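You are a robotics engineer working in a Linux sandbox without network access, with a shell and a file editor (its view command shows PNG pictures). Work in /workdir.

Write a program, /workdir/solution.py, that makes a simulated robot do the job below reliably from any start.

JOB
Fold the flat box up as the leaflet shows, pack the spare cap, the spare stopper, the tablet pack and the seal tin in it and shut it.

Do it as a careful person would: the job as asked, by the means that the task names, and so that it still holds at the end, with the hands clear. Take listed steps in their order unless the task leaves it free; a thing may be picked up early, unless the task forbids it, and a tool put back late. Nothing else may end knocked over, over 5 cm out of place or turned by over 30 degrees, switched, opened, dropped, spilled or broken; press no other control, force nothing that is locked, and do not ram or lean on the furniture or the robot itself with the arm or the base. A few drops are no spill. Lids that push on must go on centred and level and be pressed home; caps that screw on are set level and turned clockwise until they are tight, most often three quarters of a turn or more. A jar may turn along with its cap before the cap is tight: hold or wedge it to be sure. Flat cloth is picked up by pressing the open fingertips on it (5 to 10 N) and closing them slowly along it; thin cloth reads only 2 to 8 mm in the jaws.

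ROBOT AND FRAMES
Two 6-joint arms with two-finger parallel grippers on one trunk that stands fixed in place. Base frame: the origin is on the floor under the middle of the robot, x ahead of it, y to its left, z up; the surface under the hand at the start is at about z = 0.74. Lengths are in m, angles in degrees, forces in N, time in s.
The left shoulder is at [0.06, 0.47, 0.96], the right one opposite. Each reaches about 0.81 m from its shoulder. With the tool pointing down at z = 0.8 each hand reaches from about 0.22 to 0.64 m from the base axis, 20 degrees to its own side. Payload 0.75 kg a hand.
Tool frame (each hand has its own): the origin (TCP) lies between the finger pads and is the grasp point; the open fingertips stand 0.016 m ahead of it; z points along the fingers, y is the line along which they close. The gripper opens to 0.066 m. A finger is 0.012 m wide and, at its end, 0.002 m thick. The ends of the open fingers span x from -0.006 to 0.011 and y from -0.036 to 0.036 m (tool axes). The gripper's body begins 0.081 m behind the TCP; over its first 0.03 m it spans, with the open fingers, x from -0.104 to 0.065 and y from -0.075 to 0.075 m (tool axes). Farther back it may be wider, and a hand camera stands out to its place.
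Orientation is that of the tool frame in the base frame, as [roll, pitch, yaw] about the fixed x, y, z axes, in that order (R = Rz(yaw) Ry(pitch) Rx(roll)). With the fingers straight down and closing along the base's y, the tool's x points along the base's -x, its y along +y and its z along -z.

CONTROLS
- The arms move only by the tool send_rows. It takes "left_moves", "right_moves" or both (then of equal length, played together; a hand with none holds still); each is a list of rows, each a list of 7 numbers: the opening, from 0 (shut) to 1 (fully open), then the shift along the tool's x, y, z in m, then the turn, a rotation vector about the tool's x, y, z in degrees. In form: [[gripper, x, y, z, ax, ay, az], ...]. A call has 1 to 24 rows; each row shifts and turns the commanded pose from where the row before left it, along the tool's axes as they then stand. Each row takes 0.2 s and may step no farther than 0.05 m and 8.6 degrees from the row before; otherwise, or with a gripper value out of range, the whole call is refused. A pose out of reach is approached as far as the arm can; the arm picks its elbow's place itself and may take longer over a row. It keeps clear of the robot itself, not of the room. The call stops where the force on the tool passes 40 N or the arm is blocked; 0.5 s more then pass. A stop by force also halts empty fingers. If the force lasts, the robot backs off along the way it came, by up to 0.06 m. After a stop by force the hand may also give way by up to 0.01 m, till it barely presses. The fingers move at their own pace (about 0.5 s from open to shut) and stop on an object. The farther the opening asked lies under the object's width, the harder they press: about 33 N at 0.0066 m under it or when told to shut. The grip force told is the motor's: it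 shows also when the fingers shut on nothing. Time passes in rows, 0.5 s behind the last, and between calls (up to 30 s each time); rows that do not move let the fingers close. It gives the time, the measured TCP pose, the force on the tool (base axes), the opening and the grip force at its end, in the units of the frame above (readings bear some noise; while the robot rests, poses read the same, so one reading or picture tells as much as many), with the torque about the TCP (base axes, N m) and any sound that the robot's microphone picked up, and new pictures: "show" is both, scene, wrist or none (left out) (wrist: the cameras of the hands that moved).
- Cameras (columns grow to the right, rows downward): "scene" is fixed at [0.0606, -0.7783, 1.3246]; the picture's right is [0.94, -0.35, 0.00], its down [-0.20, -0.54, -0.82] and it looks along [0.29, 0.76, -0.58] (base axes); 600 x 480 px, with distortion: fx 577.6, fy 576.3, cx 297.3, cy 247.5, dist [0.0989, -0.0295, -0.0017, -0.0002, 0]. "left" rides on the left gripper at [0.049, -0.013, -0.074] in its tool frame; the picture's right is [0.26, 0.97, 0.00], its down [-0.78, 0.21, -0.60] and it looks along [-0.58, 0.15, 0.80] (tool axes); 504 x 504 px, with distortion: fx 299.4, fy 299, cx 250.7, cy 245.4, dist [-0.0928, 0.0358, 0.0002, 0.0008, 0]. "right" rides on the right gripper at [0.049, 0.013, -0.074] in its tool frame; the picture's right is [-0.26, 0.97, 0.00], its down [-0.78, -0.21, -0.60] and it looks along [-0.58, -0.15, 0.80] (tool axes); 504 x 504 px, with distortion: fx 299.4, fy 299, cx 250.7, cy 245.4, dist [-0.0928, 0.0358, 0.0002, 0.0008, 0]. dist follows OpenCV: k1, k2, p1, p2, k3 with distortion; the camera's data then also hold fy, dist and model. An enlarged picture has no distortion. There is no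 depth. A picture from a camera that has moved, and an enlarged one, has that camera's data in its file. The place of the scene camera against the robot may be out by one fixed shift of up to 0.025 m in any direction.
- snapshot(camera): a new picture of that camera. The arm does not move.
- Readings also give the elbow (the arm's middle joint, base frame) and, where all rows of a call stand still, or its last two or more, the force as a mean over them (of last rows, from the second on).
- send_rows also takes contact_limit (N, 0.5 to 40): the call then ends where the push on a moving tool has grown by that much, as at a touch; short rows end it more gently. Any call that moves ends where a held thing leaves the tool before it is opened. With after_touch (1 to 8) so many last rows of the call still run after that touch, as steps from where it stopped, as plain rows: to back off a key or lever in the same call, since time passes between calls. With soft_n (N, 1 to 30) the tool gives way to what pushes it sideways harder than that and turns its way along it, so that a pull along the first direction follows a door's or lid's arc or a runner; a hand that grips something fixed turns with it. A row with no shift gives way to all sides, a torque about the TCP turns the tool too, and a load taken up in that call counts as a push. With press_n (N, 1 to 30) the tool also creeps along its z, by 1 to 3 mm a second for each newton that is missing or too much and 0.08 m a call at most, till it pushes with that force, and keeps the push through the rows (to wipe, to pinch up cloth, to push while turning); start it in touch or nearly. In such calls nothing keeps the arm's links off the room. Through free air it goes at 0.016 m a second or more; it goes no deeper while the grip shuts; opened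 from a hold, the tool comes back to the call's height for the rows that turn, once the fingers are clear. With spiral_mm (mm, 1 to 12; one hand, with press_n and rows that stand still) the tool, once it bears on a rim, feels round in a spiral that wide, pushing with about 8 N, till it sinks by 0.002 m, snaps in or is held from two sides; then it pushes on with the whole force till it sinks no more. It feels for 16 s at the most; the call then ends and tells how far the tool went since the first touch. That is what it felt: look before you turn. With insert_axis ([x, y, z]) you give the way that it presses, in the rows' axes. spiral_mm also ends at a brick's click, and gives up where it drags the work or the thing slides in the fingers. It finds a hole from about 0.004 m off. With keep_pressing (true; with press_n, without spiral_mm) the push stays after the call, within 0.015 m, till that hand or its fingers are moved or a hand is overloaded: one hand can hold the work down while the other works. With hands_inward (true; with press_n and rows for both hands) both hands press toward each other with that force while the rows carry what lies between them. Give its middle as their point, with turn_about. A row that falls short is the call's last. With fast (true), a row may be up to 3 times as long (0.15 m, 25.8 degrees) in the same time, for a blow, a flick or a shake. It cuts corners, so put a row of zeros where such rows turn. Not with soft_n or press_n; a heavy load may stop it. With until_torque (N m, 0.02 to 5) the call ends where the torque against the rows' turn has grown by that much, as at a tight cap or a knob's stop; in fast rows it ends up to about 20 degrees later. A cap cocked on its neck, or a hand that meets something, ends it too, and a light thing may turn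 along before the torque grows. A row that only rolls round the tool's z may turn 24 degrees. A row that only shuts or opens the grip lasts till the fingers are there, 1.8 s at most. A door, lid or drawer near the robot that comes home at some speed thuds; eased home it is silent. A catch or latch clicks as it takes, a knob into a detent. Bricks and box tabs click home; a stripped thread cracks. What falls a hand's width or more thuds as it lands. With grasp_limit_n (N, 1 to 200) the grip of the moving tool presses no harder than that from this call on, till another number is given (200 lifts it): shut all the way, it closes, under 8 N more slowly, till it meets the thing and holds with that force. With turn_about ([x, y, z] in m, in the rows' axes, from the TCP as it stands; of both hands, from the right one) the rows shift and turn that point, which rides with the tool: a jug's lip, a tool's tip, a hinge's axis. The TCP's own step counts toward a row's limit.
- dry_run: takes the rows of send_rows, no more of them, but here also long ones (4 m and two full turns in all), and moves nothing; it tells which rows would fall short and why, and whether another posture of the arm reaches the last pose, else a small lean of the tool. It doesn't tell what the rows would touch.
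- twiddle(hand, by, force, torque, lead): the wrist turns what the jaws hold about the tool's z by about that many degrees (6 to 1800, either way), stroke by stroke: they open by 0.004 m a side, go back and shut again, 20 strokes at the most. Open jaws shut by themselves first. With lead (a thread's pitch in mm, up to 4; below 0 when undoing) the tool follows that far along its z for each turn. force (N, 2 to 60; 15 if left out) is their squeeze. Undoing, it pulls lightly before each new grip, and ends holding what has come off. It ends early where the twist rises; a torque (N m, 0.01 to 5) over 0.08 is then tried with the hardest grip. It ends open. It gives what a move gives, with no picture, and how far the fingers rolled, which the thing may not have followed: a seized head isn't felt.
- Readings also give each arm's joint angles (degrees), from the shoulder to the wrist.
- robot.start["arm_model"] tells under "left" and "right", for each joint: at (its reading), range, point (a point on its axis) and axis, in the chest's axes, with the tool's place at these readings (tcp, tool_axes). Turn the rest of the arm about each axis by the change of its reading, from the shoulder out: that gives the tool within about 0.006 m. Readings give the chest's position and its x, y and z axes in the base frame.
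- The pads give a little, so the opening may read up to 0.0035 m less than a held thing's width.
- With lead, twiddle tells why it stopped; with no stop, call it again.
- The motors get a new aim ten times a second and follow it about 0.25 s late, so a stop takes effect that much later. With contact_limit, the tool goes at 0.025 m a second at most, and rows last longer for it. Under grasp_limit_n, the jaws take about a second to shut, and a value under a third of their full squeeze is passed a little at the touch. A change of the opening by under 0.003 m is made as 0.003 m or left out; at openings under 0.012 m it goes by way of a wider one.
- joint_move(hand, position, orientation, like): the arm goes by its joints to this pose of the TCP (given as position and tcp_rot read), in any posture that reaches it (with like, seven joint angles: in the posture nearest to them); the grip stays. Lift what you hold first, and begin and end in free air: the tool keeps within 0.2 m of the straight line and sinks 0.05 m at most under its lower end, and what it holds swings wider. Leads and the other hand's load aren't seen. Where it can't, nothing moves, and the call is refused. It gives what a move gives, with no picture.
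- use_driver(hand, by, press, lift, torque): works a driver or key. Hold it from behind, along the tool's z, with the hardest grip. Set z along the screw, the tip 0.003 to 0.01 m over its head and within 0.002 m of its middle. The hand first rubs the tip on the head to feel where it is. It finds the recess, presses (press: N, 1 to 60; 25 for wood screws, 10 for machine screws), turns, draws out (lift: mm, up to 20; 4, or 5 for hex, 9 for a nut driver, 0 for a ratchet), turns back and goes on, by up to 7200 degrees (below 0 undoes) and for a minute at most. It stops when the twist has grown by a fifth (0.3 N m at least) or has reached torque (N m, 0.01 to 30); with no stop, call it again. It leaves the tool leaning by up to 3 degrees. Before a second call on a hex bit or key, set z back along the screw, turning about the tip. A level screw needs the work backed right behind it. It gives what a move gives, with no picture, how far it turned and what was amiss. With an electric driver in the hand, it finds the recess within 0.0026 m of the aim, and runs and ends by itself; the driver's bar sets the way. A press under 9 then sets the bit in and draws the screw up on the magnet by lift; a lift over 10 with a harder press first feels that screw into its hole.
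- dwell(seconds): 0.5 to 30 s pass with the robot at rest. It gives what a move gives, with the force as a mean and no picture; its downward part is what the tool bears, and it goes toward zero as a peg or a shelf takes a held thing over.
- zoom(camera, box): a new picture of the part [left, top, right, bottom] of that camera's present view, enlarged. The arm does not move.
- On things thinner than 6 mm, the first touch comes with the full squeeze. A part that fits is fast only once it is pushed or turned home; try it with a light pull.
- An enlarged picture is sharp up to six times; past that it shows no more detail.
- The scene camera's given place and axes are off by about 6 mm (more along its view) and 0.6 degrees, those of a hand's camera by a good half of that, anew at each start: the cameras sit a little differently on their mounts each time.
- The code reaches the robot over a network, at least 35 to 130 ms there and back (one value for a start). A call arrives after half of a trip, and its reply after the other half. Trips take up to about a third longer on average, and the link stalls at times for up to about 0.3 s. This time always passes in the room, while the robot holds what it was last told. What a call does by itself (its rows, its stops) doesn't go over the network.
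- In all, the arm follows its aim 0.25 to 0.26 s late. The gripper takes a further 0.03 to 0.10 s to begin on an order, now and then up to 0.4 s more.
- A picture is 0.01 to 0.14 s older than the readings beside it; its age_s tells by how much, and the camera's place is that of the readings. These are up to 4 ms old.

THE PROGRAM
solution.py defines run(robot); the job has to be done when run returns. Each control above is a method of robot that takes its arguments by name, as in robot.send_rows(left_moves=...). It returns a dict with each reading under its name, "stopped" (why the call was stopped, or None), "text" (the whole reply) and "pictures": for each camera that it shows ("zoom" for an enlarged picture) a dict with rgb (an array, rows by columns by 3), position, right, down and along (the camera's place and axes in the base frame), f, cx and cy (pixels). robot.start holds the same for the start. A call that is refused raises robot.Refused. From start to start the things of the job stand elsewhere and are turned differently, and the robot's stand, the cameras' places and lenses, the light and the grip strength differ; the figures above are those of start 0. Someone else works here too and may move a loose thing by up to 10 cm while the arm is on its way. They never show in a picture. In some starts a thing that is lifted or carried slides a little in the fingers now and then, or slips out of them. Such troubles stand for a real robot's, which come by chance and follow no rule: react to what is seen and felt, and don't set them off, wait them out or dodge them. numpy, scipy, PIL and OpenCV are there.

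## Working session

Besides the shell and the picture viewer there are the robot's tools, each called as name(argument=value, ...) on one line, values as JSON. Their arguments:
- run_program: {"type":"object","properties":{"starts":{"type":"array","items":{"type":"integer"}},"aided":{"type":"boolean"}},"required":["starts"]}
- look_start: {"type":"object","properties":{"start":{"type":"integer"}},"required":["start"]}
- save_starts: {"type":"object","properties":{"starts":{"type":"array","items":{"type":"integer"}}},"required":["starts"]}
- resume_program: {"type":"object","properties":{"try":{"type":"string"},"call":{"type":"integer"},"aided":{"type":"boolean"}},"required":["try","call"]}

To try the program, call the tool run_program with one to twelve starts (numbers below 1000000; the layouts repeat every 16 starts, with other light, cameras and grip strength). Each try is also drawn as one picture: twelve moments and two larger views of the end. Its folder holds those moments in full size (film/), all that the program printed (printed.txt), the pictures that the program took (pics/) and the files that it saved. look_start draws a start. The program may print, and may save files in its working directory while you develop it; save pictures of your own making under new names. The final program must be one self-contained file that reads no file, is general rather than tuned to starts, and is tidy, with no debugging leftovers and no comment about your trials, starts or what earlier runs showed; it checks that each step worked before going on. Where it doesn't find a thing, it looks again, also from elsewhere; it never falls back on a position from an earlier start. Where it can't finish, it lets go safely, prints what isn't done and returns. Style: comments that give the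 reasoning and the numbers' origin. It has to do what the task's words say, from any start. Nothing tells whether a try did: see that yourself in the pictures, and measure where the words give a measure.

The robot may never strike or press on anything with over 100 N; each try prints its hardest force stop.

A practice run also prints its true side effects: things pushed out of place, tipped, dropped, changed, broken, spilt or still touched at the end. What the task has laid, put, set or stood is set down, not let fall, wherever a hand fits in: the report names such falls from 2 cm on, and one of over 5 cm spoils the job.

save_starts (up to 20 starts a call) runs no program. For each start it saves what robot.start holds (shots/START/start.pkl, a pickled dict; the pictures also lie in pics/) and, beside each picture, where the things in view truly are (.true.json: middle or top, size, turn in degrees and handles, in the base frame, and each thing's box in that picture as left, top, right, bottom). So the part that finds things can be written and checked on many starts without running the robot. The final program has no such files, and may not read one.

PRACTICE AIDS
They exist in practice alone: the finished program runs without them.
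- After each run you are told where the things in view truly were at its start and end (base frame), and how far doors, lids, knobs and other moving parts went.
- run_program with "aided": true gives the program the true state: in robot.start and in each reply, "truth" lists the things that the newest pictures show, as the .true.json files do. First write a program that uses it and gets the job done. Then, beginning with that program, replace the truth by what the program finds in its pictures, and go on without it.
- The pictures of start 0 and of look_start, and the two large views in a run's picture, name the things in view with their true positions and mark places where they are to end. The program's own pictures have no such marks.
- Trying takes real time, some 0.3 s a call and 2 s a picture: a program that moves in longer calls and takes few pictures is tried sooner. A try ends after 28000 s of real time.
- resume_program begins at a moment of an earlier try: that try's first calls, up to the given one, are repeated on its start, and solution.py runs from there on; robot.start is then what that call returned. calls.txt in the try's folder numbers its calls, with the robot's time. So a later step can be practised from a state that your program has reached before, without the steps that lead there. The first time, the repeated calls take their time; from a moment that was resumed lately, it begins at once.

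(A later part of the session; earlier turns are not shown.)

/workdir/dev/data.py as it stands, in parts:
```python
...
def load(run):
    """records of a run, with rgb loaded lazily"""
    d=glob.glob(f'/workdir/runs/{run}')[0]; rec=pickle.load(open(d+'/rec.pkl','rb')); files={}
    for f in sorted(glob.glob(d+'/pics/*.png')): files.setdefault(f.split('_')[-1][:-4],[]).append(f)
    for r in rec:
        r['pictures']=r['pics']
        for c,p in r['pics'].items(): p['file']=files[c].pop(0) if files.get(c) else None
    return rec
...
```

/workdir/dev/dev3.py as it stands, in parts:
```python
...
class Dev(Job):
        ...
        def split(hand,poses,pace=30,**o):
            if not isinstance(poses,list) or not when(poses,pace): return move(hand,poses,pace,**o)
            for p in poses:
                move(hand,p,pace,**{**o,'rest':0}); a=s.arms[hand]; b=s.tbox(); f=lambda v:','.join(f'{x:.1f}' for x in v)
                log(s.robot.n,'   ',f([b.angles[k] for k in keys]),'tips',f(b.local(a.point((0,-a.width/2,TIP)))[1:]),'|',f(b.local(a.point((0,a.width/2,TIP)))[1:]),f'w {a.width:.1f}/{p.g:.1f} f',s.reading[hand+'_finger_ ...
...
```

run_program(starts=[106,107,108,109,110,111,112,113], aided=false)

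```text
start 106: the program ran to its end; ended at 1688 s after 710 calls; force stops 0; side effects: none; picture: runs/081_start106/film.png
truly, at the start (base frame, m): flat box middle [0.482, 0.004, 0.741], turned 179.0 degrees; spare cap middle [0.469, 0.332, 0.752], turned -46.0 degrees; flat box inside top [0.482, 0.002, 0.743], turned 179.0 degrees; spare stopper middle [0.555, 0.281, 0.753], turned -69.0 degrees; tablet pack middle [0.462, -0.352, 0.75], turned -155.0 degrees; seal tin middle [0.664, -0.297, 0.749], turned -140.0 degrees; flat box right front ear middle [0.371, 0.104, 0.741], turned to -0.0 degrees (shut 90.0, open 0.0); flat box right lid wing middle [0.375, -0.183, 0.741], turned to 0.0 degrees (shut 90.0, open 0.0); flat box inner wall middle [0.485, 0.149, 0.741], turned to 0.0 degrees (shut 90.0, open 0.0); flat box right back ear middle [0.367, -0.089, 0.741], turned to 0.0 degrees (shut 90.0, open 0.0); flat box wall top middle [0.485, 0.124, 0.741], turned to -0.0 degrees (shut 90.0, open 0.0); flat box front wall middle [0.484, 0.099, 0.741], turned to -0.0 degrees (shut 90.0, open 0.0); flat box lid middle [0.478, -0.183, 0.741], turned to 0.0 degrees (shut 90.0, open 0.0); flat box back wall middle [0.48, -0.092, 0.741], turned to -0.0 degrees (shut 90.0, open 0.0); flat box right side middle [0.369, 0.006, 0.741], turned to 0.0 degrees (shut 90.0, open 0.0); flat box lid flap middle [0.476, -0.269, 0.741], turned to 0.0 degrees (shut 90.0, open 0.0)
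truly, at the end (base frame, m): flat box inside top [0.406, 0.041, 0.743], turned -178.0 degrees; flat box wall top middle [0.403, 0.114, 0.785], turned to 89.7 degrees (shut 90.0, open 0.0); flat box front wall middle [0.403, 0.117, 0.763], turned to 89.3 degrees (shut 90.0, open 0.0); flat box inner wall middle [0.403, 0.11, 0.763], turned to 89.4 degrees (shut 90.0, open 0.0); flat box lid flap middle [0.403, 0.106, 0.761], turned to 84.1 degrees (shut 90.0, open 0.0); flat box lid middle [0.406, 0.036, 0.781], turned to 95.4 degrees (shut 90.0, open 0.0); flat box back wall middle [0.409, -0.032, 0.763], turned to 87.3 degrees (shut 90.0, open 0.0); flat box right side middle [0.314, 0.039, 0.763], turned to 89.6 degrees (shut 90.0, open 0.0); flat box left side middle [0.497, 0.047, 0.763], turned to 89.6 degrees (shut 90.0, open 0.0)
truly, parts that move: flat box right front ear turns from 90 (shut) to 0 (open) degrees: -0 at the start, -1.7 to 152.1 on the way, 89.5 at the end; flat box right lid wing turns from 90 (shut) to 0 (open) degrees: 0 at the start, 0 to 166.1 on the way, 96 at the end; flat box inner wall turns from 90 (shut) to 0 (open) degrees: 0 at the start, 0 to 110.1 on the way, 89.4 at the end; flat box right back ear turns from 90 (shut) to 0 (open) degrees: 0 at the start, -1.7 to 154.2 on the way, 89.3 at the end; flat box wall top turns from 90 (shut) to 0 (open) degrees: -0 at the start, -0 to 91.6 on the way, 89.7 at the end; flat box front wall turns from 90 (shut) to 0 (open) degrees: -0 at the start, -0.1 to 90.6 on the way, 89.3 at the end; flat box lid turns from 90 (shut) to 0 (open) degrees: 0 at the start, -0.3 to 95.4 on the way, 95.4 at the end; flat box back wall turns from 90 (shut) to 0 (open) degrees: -0 at the start, -0.1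 to 90.6 on the way, 87.3 at the end
The box is folded, packed and shut.

start 107: the program ran to its end; ended at 1457 s after 612 calls; force stops 1, the hardest at 40 N; side effects: none; picture: runs/081_start107/film.png
truly, at the start (base frame, m): flat box middle [0.335, -0.06, 0.741], turned 144.0 degrees; spare cap middle [0.437, 0.304, 0.752], turned -21.0 degrees; flat box inside top [0.334, -0.061, 0.743], turned 144.0 degrees; spare stopper middle [0.473, 0.177, 0.753], turned 8.0 degrees; tablet pack middle [0.52, -0.399, 0.75], turned 26.0 degrees; seal tin middle [0.303, -0.39, 0.749], turned -85.0 degrees; flat box right front ear middle [0.301, 0.086, 0.741], turned to -0.0 degrees (shut 90.0, open 0.0); flat box wall top middle [0.406, 0.037, 0.741], turned to -0.0 degrees (shut 90.0, open 0.0); flat box inner wall middle [0.42, 0.057, 0.741], turned to 0.0 degrees (shut 90.0, open 0.0); flat box front wall middle [0.391, 0.017, 0.741], turned to -0.0 degrees (shut 90.0, open 0.0); flat box right side middle [0.243, 0.007, 0.741], turned to 0.0 degrees (shut 90.0, open 0.0); flat box left front ear middle [0.484, -0.048, 0.741], turned to -0.0 degrees (shut 90.0, open 0.0); flat box right back ear middle [0.187, -0.07, 0.741], turned to 0.0 degrees (shut 90.0, open 0.0); flat box left side middle [0.426, -0.127, 0.741], turned to 0.0 degrees (shut 90.0, open 0.0); flat box back wall middle [0.278, -0.137, 0.741], turned to -0.0 degrees (shut 90.0, open 0.0); flat box left back ear middle [0.37, -0.203, 0.741], turned to 0.0 degrees (shut 90.0, open 0.0)
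truly, at the end (base frame, m): flat box inside top [0.392, 0.042, 0.743], turned 180.0 degrees; flat box wall top middle [0.392, 0.115, 0.785], turned to 87.6 degrees (shut 90.0, open 0.0); flat box front wall middle [0.392, 0.118, 0.763], turned to 89.3 degrees (shut 90.0, open 0.0); flat box inner wall middle [0.392, 0.111, 0.764], turned to 91.5 degrees (shut 90.0, open 0.0); flat box lid flap middle [0.392, 0.107, 0.761], turned to 84.1 degrees (shut 90.0, open 0.0); flat box lid middle [0.391, 0.037, 0.781], turned to 95.4 degrees (shut 90.0, open 0.0); flat box back wall middle [0.391, -0.031, 0.763], turned to 87.3 degrees (shut 90.0, open 0.0); flat box right lid wing middle [0.307, 0.039, 0.765], turned to 99.0 degrees (shut 90.0, open 0.0); flat box right side middle [0.3, 0.045, 0.763], turned to 89.7 degrees (shut 90.0, open 0.0); flat box left side middle [0.483, 0.043, 0.763], turned to 89.7 degrees (shut 90.0, open 0.0); box leaflet middle [0.729, -0.024, 0.873], turned -76.0 degrees
truly, parts that move: flat box right front ear turns from 90 (shut) to 0 (open) degrees: -0 at the start, -0.3 to 152.5 on the way, 89.5 at the end; flat box wall top turns from 90 (shut) to 0 (open) degrees: -0 at the start, -0 to 89.4 on the way, 87.6 at the end; flat box inner wall turns from 90 (shut) to 0 (open) degrees: 0 at the start, 0 to 110 on the way, 91.5 at the end; flat box front wall turns from 90 (shut) to 0 (open) degrees: -0 at the start, -0.1 to 90.7 on the way, 89.3 at the end; flat box right side turns from 90 (shut) to 0 (open) degrees: 0 at the start, 0 to 134.3 on the way, 89.7 at the end; flat box left front ear turns from 90 (shut) to 0 (open) degrees: -0 at the start, -0.4 to 145.8 on the way, 89.5 at the end; flat box right back ear turns from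 90 (shut) to 0 (open) degrees: 0 at the start, -0.3 to 155.6 on the way, 89.4 at the end; flat box left side turns from 90 (shut) to 0 (open) degrees: 0 at the start, 0 to 134.3 on the way, 89.7 at the end
The box is folded, packed and shut.

start 108: the program ran to its end; ended at 1417 s after 580 calls; force stops 0; side effects: none; picture: runs/081_start108/film.png
truly, at the start (base frame, m): flat box middle [0.457, -0.029, 0.741], turned -153.0 degrees; spare cap middle [0.534, 0.375, 0.752], turned -80.0 degrees; flat box inside top [0.458, -0.03, 0.743], turned -153.0 degrees; spare stopper middle [0.29, 0.368, 0.753], turned 57.0 degrees; tablet pack middle [0.464, -0.368, 0.75], turned -80.0 degrees; seal tin middle [0.334, -0.224, 0.749], turned -11.0 degrees; flat box right side middle [0.356, -0.079, 0.741], turned to 0.0 degrees (shut 90.0, open 0.0); flat box inner wall middle [0.392, 0.101, 0.741], turned to 0.0 degrees (shut 90.0, open 0.0); flat box right back ear middle [0.399, -0.164, 0.741], turned to 0.0 degrees (shut 90.0, open 0.0); flat box wall top middle [0.403, 0.079, 0.741], turned to -0.0 degrees (shut 90.0, open 0.0); flat box front wall middle [0.414, 0.057, 0.741], turned to -0.0 degrees (shut 90.0, open 0.0); flat box right front ear middle [0.312, 0.008, 0.741], turned to -0.0 degrees (shut 90.0, open 0.0); flat box back wall middle [0.5, -0.114, 0.741], turned to -0.0 degrees (shut 90.0, open 0.0); flat box right lid wing middle [0.45, -0.244, 0.741], turned to 0.0 degrees (shut 90.0, open 0.0); flat box left front ear middle [0.514, 0.11, 0.741], turned to -0.0 degrees (shut 90.0, open 0.0); flat box lid middle [0.541, -0.195, 0.741], turned to 0.0 degrees (shut 90.0, open 0.0)
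truly, at the end (base frame, m): flat box middle [0.385, 0.046, 0.741], turned -178.0 degrees; flat box inside top [0.385, 0.044, 0.743], turned -178.0 degrees; flat box wall top middle [0.383, 0.117, 0.785], turned to 87.2 degrees (shut 90.0, open 0.0); flat box front wall middle [0.382, 0.12, 0.763], turned to 89.3 degrees (shut 90.0, open 0.0); flat box inner wall middle [0.383, 0.113, 0.764], turned to 91.8 degrees (shut 90.0, open 0.0); flat box lid flap middle [0.383, 0.109, 0.761], turned to 84.1 degrees (shut 90.0, open 0.0); flat box lid middle [0.385, 0.039, 0.781], turned to 95.4 degrees (shut 90.0, open 0.0); flat box back wall middle [0.387, -0.029, 0.763], turned to 87.3 degrees (shut 90.0, open 0.0); flat box right lid wing middle [0.3, 0.038, 0.765], turned to 98.9 degrees (shut 90.0, open 0.0); flat box right side middle [0.293, 0.043, 0.763], turned to 89.6 degrees (shut 90.0, open 0.0); flat box left side middle [0.476, 0.049, 0.763], turned to 89.6 degrees (shut 90.0, open 0.0)
truly, parts that move: flat box right side turns from 90 (shut) to 0 (open) degrees: 0 at the start, 0 to 134.7 on the way, 89.6 at the end; flat box inner wall turns from 90 (shut) to 0 (open) degrees: 0 at the start, -0.1 to 110.5 on the way, 91.8 at the end; flat box right back ear turns from 90 (shut) to 0 (open) degrees: 0 at the start, -1 to 153.2 on the way, 89.4 at the end; flat box wall top turns from 90 (shut) to 0 (open) degrees: -0 at the start, -0 to 89 on the way, 87.2 at the end; flat box front wall turns from 90 (shut) to 0 (open) degrees: -0 at the start, -0.1 to 90.7 on the way, 89.3 at the end; flat box right front ear turns from 90 (shut) to 0 (open) degrees: -0 at the start, -1 to 153 on the way, 89.5 at the end; flat box back wall turns from 90 (shut) to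 0 (open) degrees: -0 at the start, -0.1 to 90.6 on the way, 87.3 at the end; flat box right lid wing turns from 90 (shut) to 0 (open) degrees: 0 at the start, 0 to 171 on the way, 98.9 at the end
The box is folded, packed and shut.

start 109: the program ran to its end; ended at 1478 s after 626 calls; force stops 0; side effects: none; picture: runs/081_start109/film.png
truly, at the start (base frame, m): flat box middle [0.341, 0.115, 0.741], turned -168.0 degrees; spare cap middle [0.33, 0.317, 0.752], turned -31.0 degrees; flat box inside top [0.342, 0.113, 0.743], turned -168.0 degrees; spare stopper middle [0.518, 0.333, 0.753], turned 110.0 degrees; tablet pack middle [0.292, -0.293, 0.75], turned 172.0 degrees; seal tin middle [0.445, -0.245, 0.749], turned -119.0 degrees; flat box front wall middle [0.322, 0.208, 0.741], turned to -0.0 degrees (shut 90.0, open 0.0); flat box wall top middle [0.317, 0.233, 0.741], turned to -0.0 degrees (shut 90.0, open 0.0); flat box left front ear middle [0.432, 0.233, 0.741], turned to -0.0 degrees (shut 90.0, open 0.0); flat box inner wall middle [0.312, 0.257, 0.741], turned to 0.0 degrees (shut 90.0, open 0.0); flat box left side middle [0.452, 0.137, 0.741], turned to 0.0 degrees (shut 90.0, open 0.0); flat box right lid wing middle [0.278, -0.091, 0.741], turned to 0.0 degrees (shut 90.0, open 0.0); flat box right back ear middle [0.25, -0.001, 0.741], turned to 0.0 degrees (shut 90.0, open 0.0); flat box lid middle [0.379, -0.068, 0.741], turned to 0.0 degrees (shut 90.0, open 0.0); flat box back wall middle [0.361, 0.021, 0.741], turned to -0.0 degrees (shut 90.0, open 0.0); flat box right front ear middle [0.211, 0.188, 0.741], turned to -0.0 degrees (shut 90.0, open 0.0)
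truly, at the end (base frame, m): flat box inside top [0.403, 0.068, 0.743], turned -177.0 degrees; flat box wall top middle [0.399, 0.141, 0.785], turned to 87.8 degrees (shut 90.0, open 0.0); flat box front wall middle [0.398, 0.144, 0.763], turned to 89.3 degrees (shut 90.0, open 0.0); flat box inner wall middle [0.399, 0.137, 0.764], turned to 91.3 degrees (shut 90.0, open 0.0); flat box lid flap middle [0.399, 0.133, 0.761], turned to 84.1 degrees (shut 90.0, open 0.0); flat box lid middle [0.403, 0.063, 0.781], turned to 95.4 degrees (shut 90.0, open 0.0); flat box back wall middle [0.407, -0.005, 0.763], turned to 87.3 degrees (shut 90.0, open 0.0); box leaflet middle [0.639, -0.074, 0.873], turned -81.0 degrees; flat box right lid wing middle [0.318, 0.06, 0.765], turned to 96.4 degrees (shut 90.0, open 0.0); flat box right side middle [0.311, 0.065, 0.763], turned to 89.7 degrees (shut 90.0, open 0.0); flat box left side middle [0.494, 0.076, 0.763], turned to 89.7 degrees (shut 90.0, open 0.0)
truly, parts that move: flat box front wall turns from 90 (shut) to 0 (open) degrees: -0 at the start, -0.1 to 90.7 on the way, 89.3 at the end; flat box wall top turns from 90 (shut) to 0 (open) degrees: -0 at the start, -0 to 89.6 on the way, 87.8 at the end; flat box left front ear turns from 90 (shut) to 0 (open) degrees: -0 at the start, -1.9 to 150.2 on the way, 89.5 at the end; flat box inner wall turns from 90 (shut) to 0 (open) degrees: 0 at the start, 0 to 110.7 on the way, 91.3 at the end; flat box left side turns from 90 (shut) to 0 (open) degrees: 0 at the start, 0 to 135.3 on the way, 89.7 at the end; flat box right lid wing turns from 90 (shut) to 0 (open) degrees: 0 at the start, 0 to 167 on the way, 96.4 at the end; flat box right back ear turns from 90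 (shut) to 0 (open) degrees: 0 at the start, -1.8 to 154.9 on the way, 89.5 at the end; flat box lid turns from 90 (shut) to 0 (open) degrees: 0 at the start, -0.3 to 95.4 on the way, 95.4 at the end
The box is folded, packed and shut.

start 110: the program ran to its end; ended at 1422 s after 599 calls; force stops 0; side effects: none; picture: runs/081_start110/film.png
truly, at the start (base frame, m): flat box middle [0.32, 0.095, 0.741], turned 179.0 degrees; spare cap middle [0.437, 0.374, 0.752], turned -96.0 degrees; flat box inside top [0.32, 0.093, 0.743], turned 179.0 degrees; spare stopper middle [0.349, 0.306, 0.753], turned 18.0 degrees; tablet pack middle [0.481, -0.312, 0.75], turned 36.0 degrees; seal tin middle [0.369, -0.273, 0.749], turned 58.0 degrees; flat box lid middle [0.317, -0.091, 0.741], turned to 0.0 degrees (shut 90.0, open 0.0); flat box lid flap middle [0.316, -0.177, 0.741], turned to 0.0 degrees (shut 90.0, open 0.0); flat box left lid wing middle [0.42, -0.096, 0.741], turned to 0.0 degrees (shut 90.0, open 0.0); flat box right lid wing middle [0.214, -0.092, 0.741], turned to 0.0 degrees (shut 90.0, open 0.0); flat box back wall middle [0.319, -0.001, 0.741], turned to -0.0 degrees (shut 90.0, open 0.0); flat box left back ear middle [0.431, -0.002, 0.741], turned to 0.0 degrees (shut 90.0, open 0.0); flat box inner wall middle [0.323, 0.24, 0.741], turned to 0.0 degrees (shut 90.0, open 0.0); flat box right back ear middle [0.206, 0.002, 0.741], turned to 0.0 degrees (shut 90.0, open 0.0); flat box wall top middle [0.322, 0.216, 0.741], turned to -0.0 degrees (shut 90.0, open 0.0); flat box left front ear middle [0.435, 0.191, 0.741], turned to -0.0 degrees (shut 90.0, open 0.0)
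truly, at the end (base frame, m): flat box middle [0.404, 0.047, 0.741], turned -180.0 degrees; flat box inside top [0.404, 0.045, 0.743], turned -180.0 degrees; flat box wall top middle [0.404, 0.118, 0.785], turned to 87.8 degrees (shut 90.0, open 0.0); flat box front wall middle [0.404, 0.121, 0.763], turned to 89.3 degrees (shut 90.0, open 0.0); flat box inner wall middle [0.404, 0.114, 0.764], turned to 91.3 degrees (shut 90.0, open 0.0); flat box right front ear middle [0.34, 0.117, 0.763], turned to 89.5 degrees (shut 90.0, open 0.0); flat box lid flap middle [0.404, 0.109, 0.761], turned to 84.1 degrees (shut 90.0, open 0.0); flat box lid middle [0.404, 0.04, 0.781], turned to 95.4 degrees (shut 90.0, open 0.0); flat box back wall middle [0.405, -0.028, 0.763], turned to 87.3 degrees (shut 90.0, open 0.0); flat box right lid wing middle [0.32, 0.041, 0.765], turned to 98.6 degrees (shut 90.0, open 0.0); flat box right side middle [0.313, 0.046, 0.763], turned to 89.6 degrees (shut 90.0, open 0.0); flat box left side middle [0.496, 0.047, 0.763], turned to 89.6 degrees (shut 90.0, open 0.0); box leaflet middle [0.738, -0.056, 0.873], turned -83.0 degrees
truly, parts that move: flat box lid turns from 90 (shut) to 0 (open) degrees: 0 at the start, -0.3 to 95.4 on the way, 95.4 at the end; flat box lid flap turns from 90 (shut) to 0 (open) degrees: 0 at the start, 0 to 108 on the way, 84.1 at the end; flat box left lid wing turns from 90 (shut) to 0 (open) degrees: 0 at the start, 0 to 172 on the way, 100.2 at the end; flat box right lid wing turns from 90 (shut) to 0 (open) degrees: 0 at the start, 0 to 170.1 on the way, 98.6 at the end; flat box back wall turns from 90 (shut) to 0 (open) degrees: -0 at the start, -0.1 to 90.6 on the way, 87.3 at the end; flat box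 left back ear turns from 90 (shut) to 0 (open) degrees: 0 at the start, -0.6 to 149.5 on the way, 89.3 at the end; flat box inner wall turns from 90 (shut) to 0 (open) degrees: 0 at the start, 0 to 110 on the way, 91.3 at the end; flat box right back ear turns from 90 (shut) to 0 (open) degrees: 0 at the start, -1.6 to 154.9 on the way, 89.4 at the end
The box is folded, packed and shut.

start 111: the program ran to its end; ended at 1497 s after 626 calls; force stops 0; side effects: none; picture: runs/081_start111/film.png
truly, at the start (base frame, m): flat box middle [0.387, 0.037, 0.741], turned 149.0 degrees; spare cap middle [0.317, 0.375, 0.752], turned 177.0 degrees; flat box inside top [0.386, 0.035, 0.743], turned 149.0 degrees; spare stopper middle [0.575, 0.308, 0.753], turned 76.0 degrees; tablet pack middle [0.389, -0.321, 0.75], turned 32.0 degrees; seal tin middle [0.525, -0.23, 0.749], turned 106.0 degrees; flat box lid middle [0.292, -0.124, 0.741], turned to -0.0 degrees (shut 90.0, open 0.0); flat box back wall middle [0.338, -0.046, 0.741], turned to -0.0 degrees (shut 90.0, open 0.0); flat box left lid wing middle [0.38, -0.179, 0.741], turned to 0.0 degrees (shut 90.0, open 0.0); flat box left back ear middle [0.436, -0.103, 0.741], turned to 0.0 degrees (shut 90.0, open 0.0); flat box lid flap middle [0.248, -0.198, 0.741], turned to 0.0 degrees (shut 90.0, open 0.0); flat box right lid wing middle [0.202, -0.074, 0.741], turned to 0.0 degrees (shut 90.0, open 0.0); flat box right front ear middle [0.339, 0.178, 0.741], turned to -0.0 degrees (shut 90.0, open 0.0); flat box right back ear middle [0.241, 0.012, 0.741], turned to 0.0 degrees (shut 90.0, open 0.0); flat box left side middle [0.484, -0.021, 0.741], turned to 0.0 degrees (shut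 90.0, open 0.0); flat box right side middle [0.289, 0.094, 0.741], turned to 0.0 degrees (shut 90.0, open 0.0)
truly, at the end (base frame, m): flat box inside top [0.404, 0.042, 0.743], turned -178.0 degrees; flat box wall top middle [0.402, 0.114, 0.785], turned to 86.1 degrees (shut 90.0, open 0.0); flat box front wall middle [0.402, 0.118, 0.763], turned to 89.3 degrees (shut 90.0, open 0.0); flat box inner wall middle [0.402, 0.111, 0.764], turned to 92.9 degrees (shut 90.0, open 0.0); flat box lid flap middle [0.403, 0.106, 0.761], turned to 84.1 degrees (shut 90.0, open 0.0); flat box lid middle [0.405, 0.036, 0.781], turned to 95.4 degrees (shut 90.0, open 0.0); flat box back wall middle [0.406, -0.032, 0.763], turned to 87.3 degrees (shut 90.0, open 0.0); flat box right side middle [0.313, 0.041, 0.763], turned to 89.7 degrees (shut 90.0, open 0.0); flat box left side middle [0.496, 0.046, 0.763], turned to 89.7 degrees (shut 90.0, open 0.0)
truly, parts that move: flat box lid turns from 90 (shut) to 0 (open) degrees: -0 at the start, -0.3 to 95.4 on the way, 95.4 at the end; flat box back wall turns from 90 (shut) to 0 (open) degrees: -0 at the start, -0.2 to 90.6 on the way, 87.3 at the end; flat box left lid wing turns from 90 (shut) to 0 (open) degrees: 0 at the start, 0 to 172 on the way, 100 at the end; flat box left back ear turns from 90 (shut) to 0 (open) degrees: 0 at the start, -0.7 to 150 on the way, 89.4 at the end; flat box lid flap turns from 90 (shut) to 0 (open) degrees: 0 at the start, 0 to 105.9 on the way, 84.1 at the end; flat box right lid wing turns from 90 (shut) to 0 (open) degrees: 0 at the start, 0 to 172 on the way, 99.6 at the end; flat box right front ear turns from 90 (shut) to 0 (open) degrees: -0 at the start, -0.1 to 154.4 on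 the way, 89.5 at the end; flat box right back ear turns from 90 (shut) to 0 (open) degrees: 0 at the start, 0 to 154.8 on the way, 89.4 at the end
The box is folded, packed and shut.

start 112: the program ran to its end; ended at 1455 s after 613 calls; force stops 0; side effects: none; picture: runs/081_start112/film.png
truly, at the start (base frame, m): flat box middle [0.297, 0.01, 0.741], turned 176.0 degrees; spare cap middle [0.323, 0.334, 0.752], turned 43.0 degrees; flat box inside top [0.297, 0.009, 0.743], turned 176.0 degrees; spare stopper middle [0.47, 0.203, 0.753], turned -141.0 degrees; tablet pack middle [0.313, -0.411, 0.75], turned -31.0 degrees; seal tin middle [0.435, -0.381, 0.749], turned 35.0 degrees; box leaflet middle [0.604, -0.182, 0.873], turned -90.0 degrees; flat box left lid wing middle [0.388, -0.185, 0.741], turned to 0.0 degrees (shut 90.0, open 0.0); flat box lid flap middle [0.279, -0.262, 0.741], turned to 0.0 degrees (shut 90.0, open 0.0); flat box lid middle [0.285, -0.176, 0.741], turned to 0.0 degrees (shut 90.0, open 0.0); flat box left back ear middle [0.404, -0.092, 0.741], turned to 0.0 degrees (shut 90.0, open 0.0); flat box front wall middle [0.304, 0.106, 0.741], turned to -0.0 degrees (shut 90.0, open 0.0); flat box wall top middle [0.305, 0.131, 0.741], turned to -0.0 degrees (shut 90.0, open 0.0); flat box inner wall middle [0.307, 0.155, 0.741], turned to 0.0 degrees (shut 90.0, open 0.0); flat box right front ear middle [0.191, 0.115, 0.741], turned to -0.0 degrees (shut 90.0, open 0.0); flat box back wall middle [0.291, -0.085, 0.741], turned to -0.0 degrees (shut 90.0, open 0.0)
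truly, at the end (base frame, m): flat box inside top [0.403, 0.045, 0.743], turned 178.0 degrees; flat box wall top middle [0.405, 0.118, 0.785], turned to 89.3 degrees (shut 90.0, open 0.0); flat box front wall middle [0.405, 0.121, 0.763], turned to 89.3 degrees (shut 90.0, open 0.0); flat box inner wall middle [0.405, 0.114, 0.763], turned to 89.7 degrees (shut 90.0, open 0.0); flat box lid flap middle [0.405, 0.109, 0.761], turned to 84.1 degrees (shut 90.0, open 0.0); box leaflet middle [0.604, -0.182, 0.873], turned -90.0 degrees; flat box lid middle [0.403, 0.04, 0.781], turned to 95.4 degrees (shut 90.0, open 0.0); flat box back wall middle [0.4, -0.029, 0.763], turned to 87.3 degrees (shut 90.0, open 0.0); flat box right lid wing middle [0.318, 0.045, 0.765], turned to 98.8 degrees (shut 90.0, open 0.0); flat box right side middle [0.311, 0.05, 0.763], turned to 89.7 degrees (shut 90.0, open 0.0); flat box left side middle [0.494, 0.043, 0.763], turned to 89.7 degrees (shut 90.0, open 0.0)
truly, parts that move: flat box left lid wing turns from 90 (shut) to 0 (open) degrees: 0 at the start, 0 to 172 on the way, 99.9 at the end; flat box lid flap turns from 90 (shut) to 0 (open) degrees: 0 at the start, 0 to 107.3 on the way, 84.1 at the end; flat box lid turns from 90 (shut) to 0 (open) degrees: 0 at the start, -0.2 to 95.4 on the way, 95.4 at the end; flat box left back ear turns from 90 (shut) to 0 (open) degrees: 0 at the start, -0.9 to 152.6 on the way, 89.4 at the end; flat box front wall turns from 90 (shut) to 0 (open) degrees: -0 at the start, -0.1 to 90.7 on the way, 89.3 at the end; flat box wall top turns from 90 (shut) to 0 (open) degrees: -0 at the start, -0 to 91 on the way, 89.3 at the end; flat box inner wall turns from 90 (shut) to 0 (open)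 degrees: 0 at the start, 0 to 108.6 on the way, 89.7 at the end; flat box right front ear turns from 90 (shut) to 0 (open) degrees: -0 at the start, -0.1 to 150.5 on the way, 89.5 at the end
The box is folded, packed and shut.

start 113: the program ran to its end; ended at 1444 s after 583 calls; force stops 0; side effects: none; picture: runs/081_start113/film.png
truly, at the start (base frame, m): flat box middle [0.41, 0.183, 0.741], turned 176.0 degrees; spare cap middle [0.572, 0.425, 0.752], turned 29.0 degrees; flat box inside top [0.409, 0.182, 0.743], turned 176.0 degrees; spare stopper middle [0.286, 0.437, 0.753], turned -102.0 degrees; tablet pack middle [0.328, -0.292, 0.75], turned 127.0 degrees; seal tin middle [0.43, -0.199, 0.749], turned -83.0 degrees; flat box right front ear middle [0.305, 0.29, 0.741], turned to -0.0 degrees (shut 90.0, open 0.0); flat box right lid wing middle [0.292, 0.003, 0.741], turned to 0.0 degrees (shut 90.0, open 0.0); flat box front wall middle [0.417, 0.279, 0.741], turned to -0.0 degrees (shut 90.0, open 0.0); flat box wall top middle [0.419, 0.304, 0.741], turned to -0.0 degrees (shut 90.0, open 0.0); flat box inner wall middle [0.421, 0.328, 0.741], turned to 0.0 degrees (shut 90.0, open 0.0); flat box right side middle [0.297, 0.192, 0.741], turned to 0.0 degrees (shut 90.0, open 0.0); flat box lid middle [0.395, -0.002, 0.741], turned to 0.0 degrees (shut 90.0, open 0.0); flat box right back ear middle [0.29, 0.097, 0.741], turned to 0.0 degrees (shut 90.0, open 0.0); flat box lid flap middle [0.388, -0.088, 0.741], turned to 0.0 degrees (shut 90.0, open 0.0); flat box back wall middle [0.402, 0.088, 0.741], turned to -0.0 degrees (shut 90.0, open 0.0)
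truly, at the end (base frame, m): flat box inside top [0.402, 0.049, 0.743], turned -178.0 degrees; flat box wall top middle [0.4, 0.121, 0.785], turned to 87.8 degrees (shut 90.0, open 0.0); flat box front wall middle [0.4, 0.125, 0.763], turned to 89.3 degrees (shut 90.0, open 0.0); flat box inner wall middle [0.4, 0.118, 0.764], turned to 91.2 degrees (shut 90.0, open 0.0); flat box lid flap middle [0.4, 0.113, 0.761], turned to 84.4 degrees (shut 90.0, open 0.0); flat box lid middle [0.402, 0.043, 0.782], turned to 95.1 degrees (shut 90.0, open 0.0); flat box back wall middle [0.404, -0.025, 0.763], turned to 87.3 degrees (shut 90.0, open 0.0); flat box right lid wing middle [0.318, 0.043, 0.765], turned to 98.2 degrees (shut 90.0, open 0.0); flat box right side middle [0.311, 0.048, 0.763], turned to 89.6 degrees (shut 90.0, open 0.0); flat box left side middle [0.494, 0.053, 0.763], turned to 89.6 degrees (shut 90.0, open 0.0)
truly, parts that move: flat box right front ear turns from 90 (shut) to 0 (open) degrees: -0 at the start, -0.1 to 152.6 on the way, 89.5 at the end; flat box right lid wing turns from 90 (shut) to 0 (open) degrees: 0 at the start, 0 to 169.8 on the way, 98.2 at the end; flat box front wall turns from 90 (shut) to 0 (open) degrees: -0 at the start, -0.1 to 90.7 on the way, 89.3 at the end; flat box wall top turns from 90 (shut) to 0 (open) degrees: -0 at the start, -0 to 89.7 on the way, 87.8 at the end; flat box inner wall turns from 90 (shut) to 0 (open) degrees: 0 at the start, 0 to 110.5 on the way, 91.2 at the end; flat box right side turns from 90 (shut) to 0 (open) degrees: 0 at the start, 0 to 134.1 on the way, 89.6 at the end; flat box lid turns from 90 (shut) to 0 (open) degrees: 0 at the start, -0.3 to 95.1 on the way, 95.1 at the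 end; flat box right back ear turns from 90 (shut) to 0 (open) degrees: 0 at the start, -0.1 to 154 on the way, 89.4 at the end
The box is folded, packed and shut.
```

```bash
cd /workdir; cp solution.py /workdir/final_081.py; rm -rf src_081; cp -r src src_081
cat > dev/inside.py <<'E'
# montage: for each run, the last picture that shows the open box's contents, and the last film frame
import sys,glob,json,numpy as np,cv2
tiles=[]
def crop(p,size=.125):
    im=cv2.imread(p); j=json.load(open(p[:-4]+'.json'))
    c=np.array([j['right'],j['down'],j['along']])@(np.array([.405,.045,.76])-np.array(j['position']))
    if c[2]<=0.05: return None
    f=j.get('f',j.get('fx')); u,v=j['cx']+f*c[0]/c[2], j['cy']+f*c[1]/c[2]; r=int(f*size/c[2])
    return cv2.resize(cv2.getRectSubPix(im,(2*r,2*r),(float(u),float(v))),(260,260),interpolation=cv2.INTER_CUBIC)
for run in sorted(sum((glob.glob(f'/workdir/runs/{a}*') for a in sys.argv[1:]),[])):
    ps=sorted(glob.glob(run+'/pics/*_left.png'),key=lambda p:int(p.split('/')[-1].split('_')[0]))
    for p in ps[::-1]:
        t=crop(p)
        if t is None: continue
        h=cv2.cvtColor(t[40:220,40:220],cv2.COLOR_BGR2HSV)
        if ((h[...,0]>45)&(h[...,0]<85)&(h[...,1]>90)&(h[...,2]>25)).sum()>800: break
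    for q,t in((p,t),(ps[-1],crop(ps[-1],.16))):
        t=(255*(t/255.)**.7).astype(np.uint8)
        cv2.putText(t,run.split('_')[-1]+' '+q.split('/')[-1][:-4],(4,16),0,.5,(255,255,255),2); tiles.append(t)
while len(tiles)%4: tiles.append(0*tiles[0])
cv2.imwrite('/tmp/m.png',np.vstack([np.hstack(tiles[i:i+4]) for i in range(0,len(tiles),4)]))
E
python3 dev/inside.py 081
```

```text
(no output)
```

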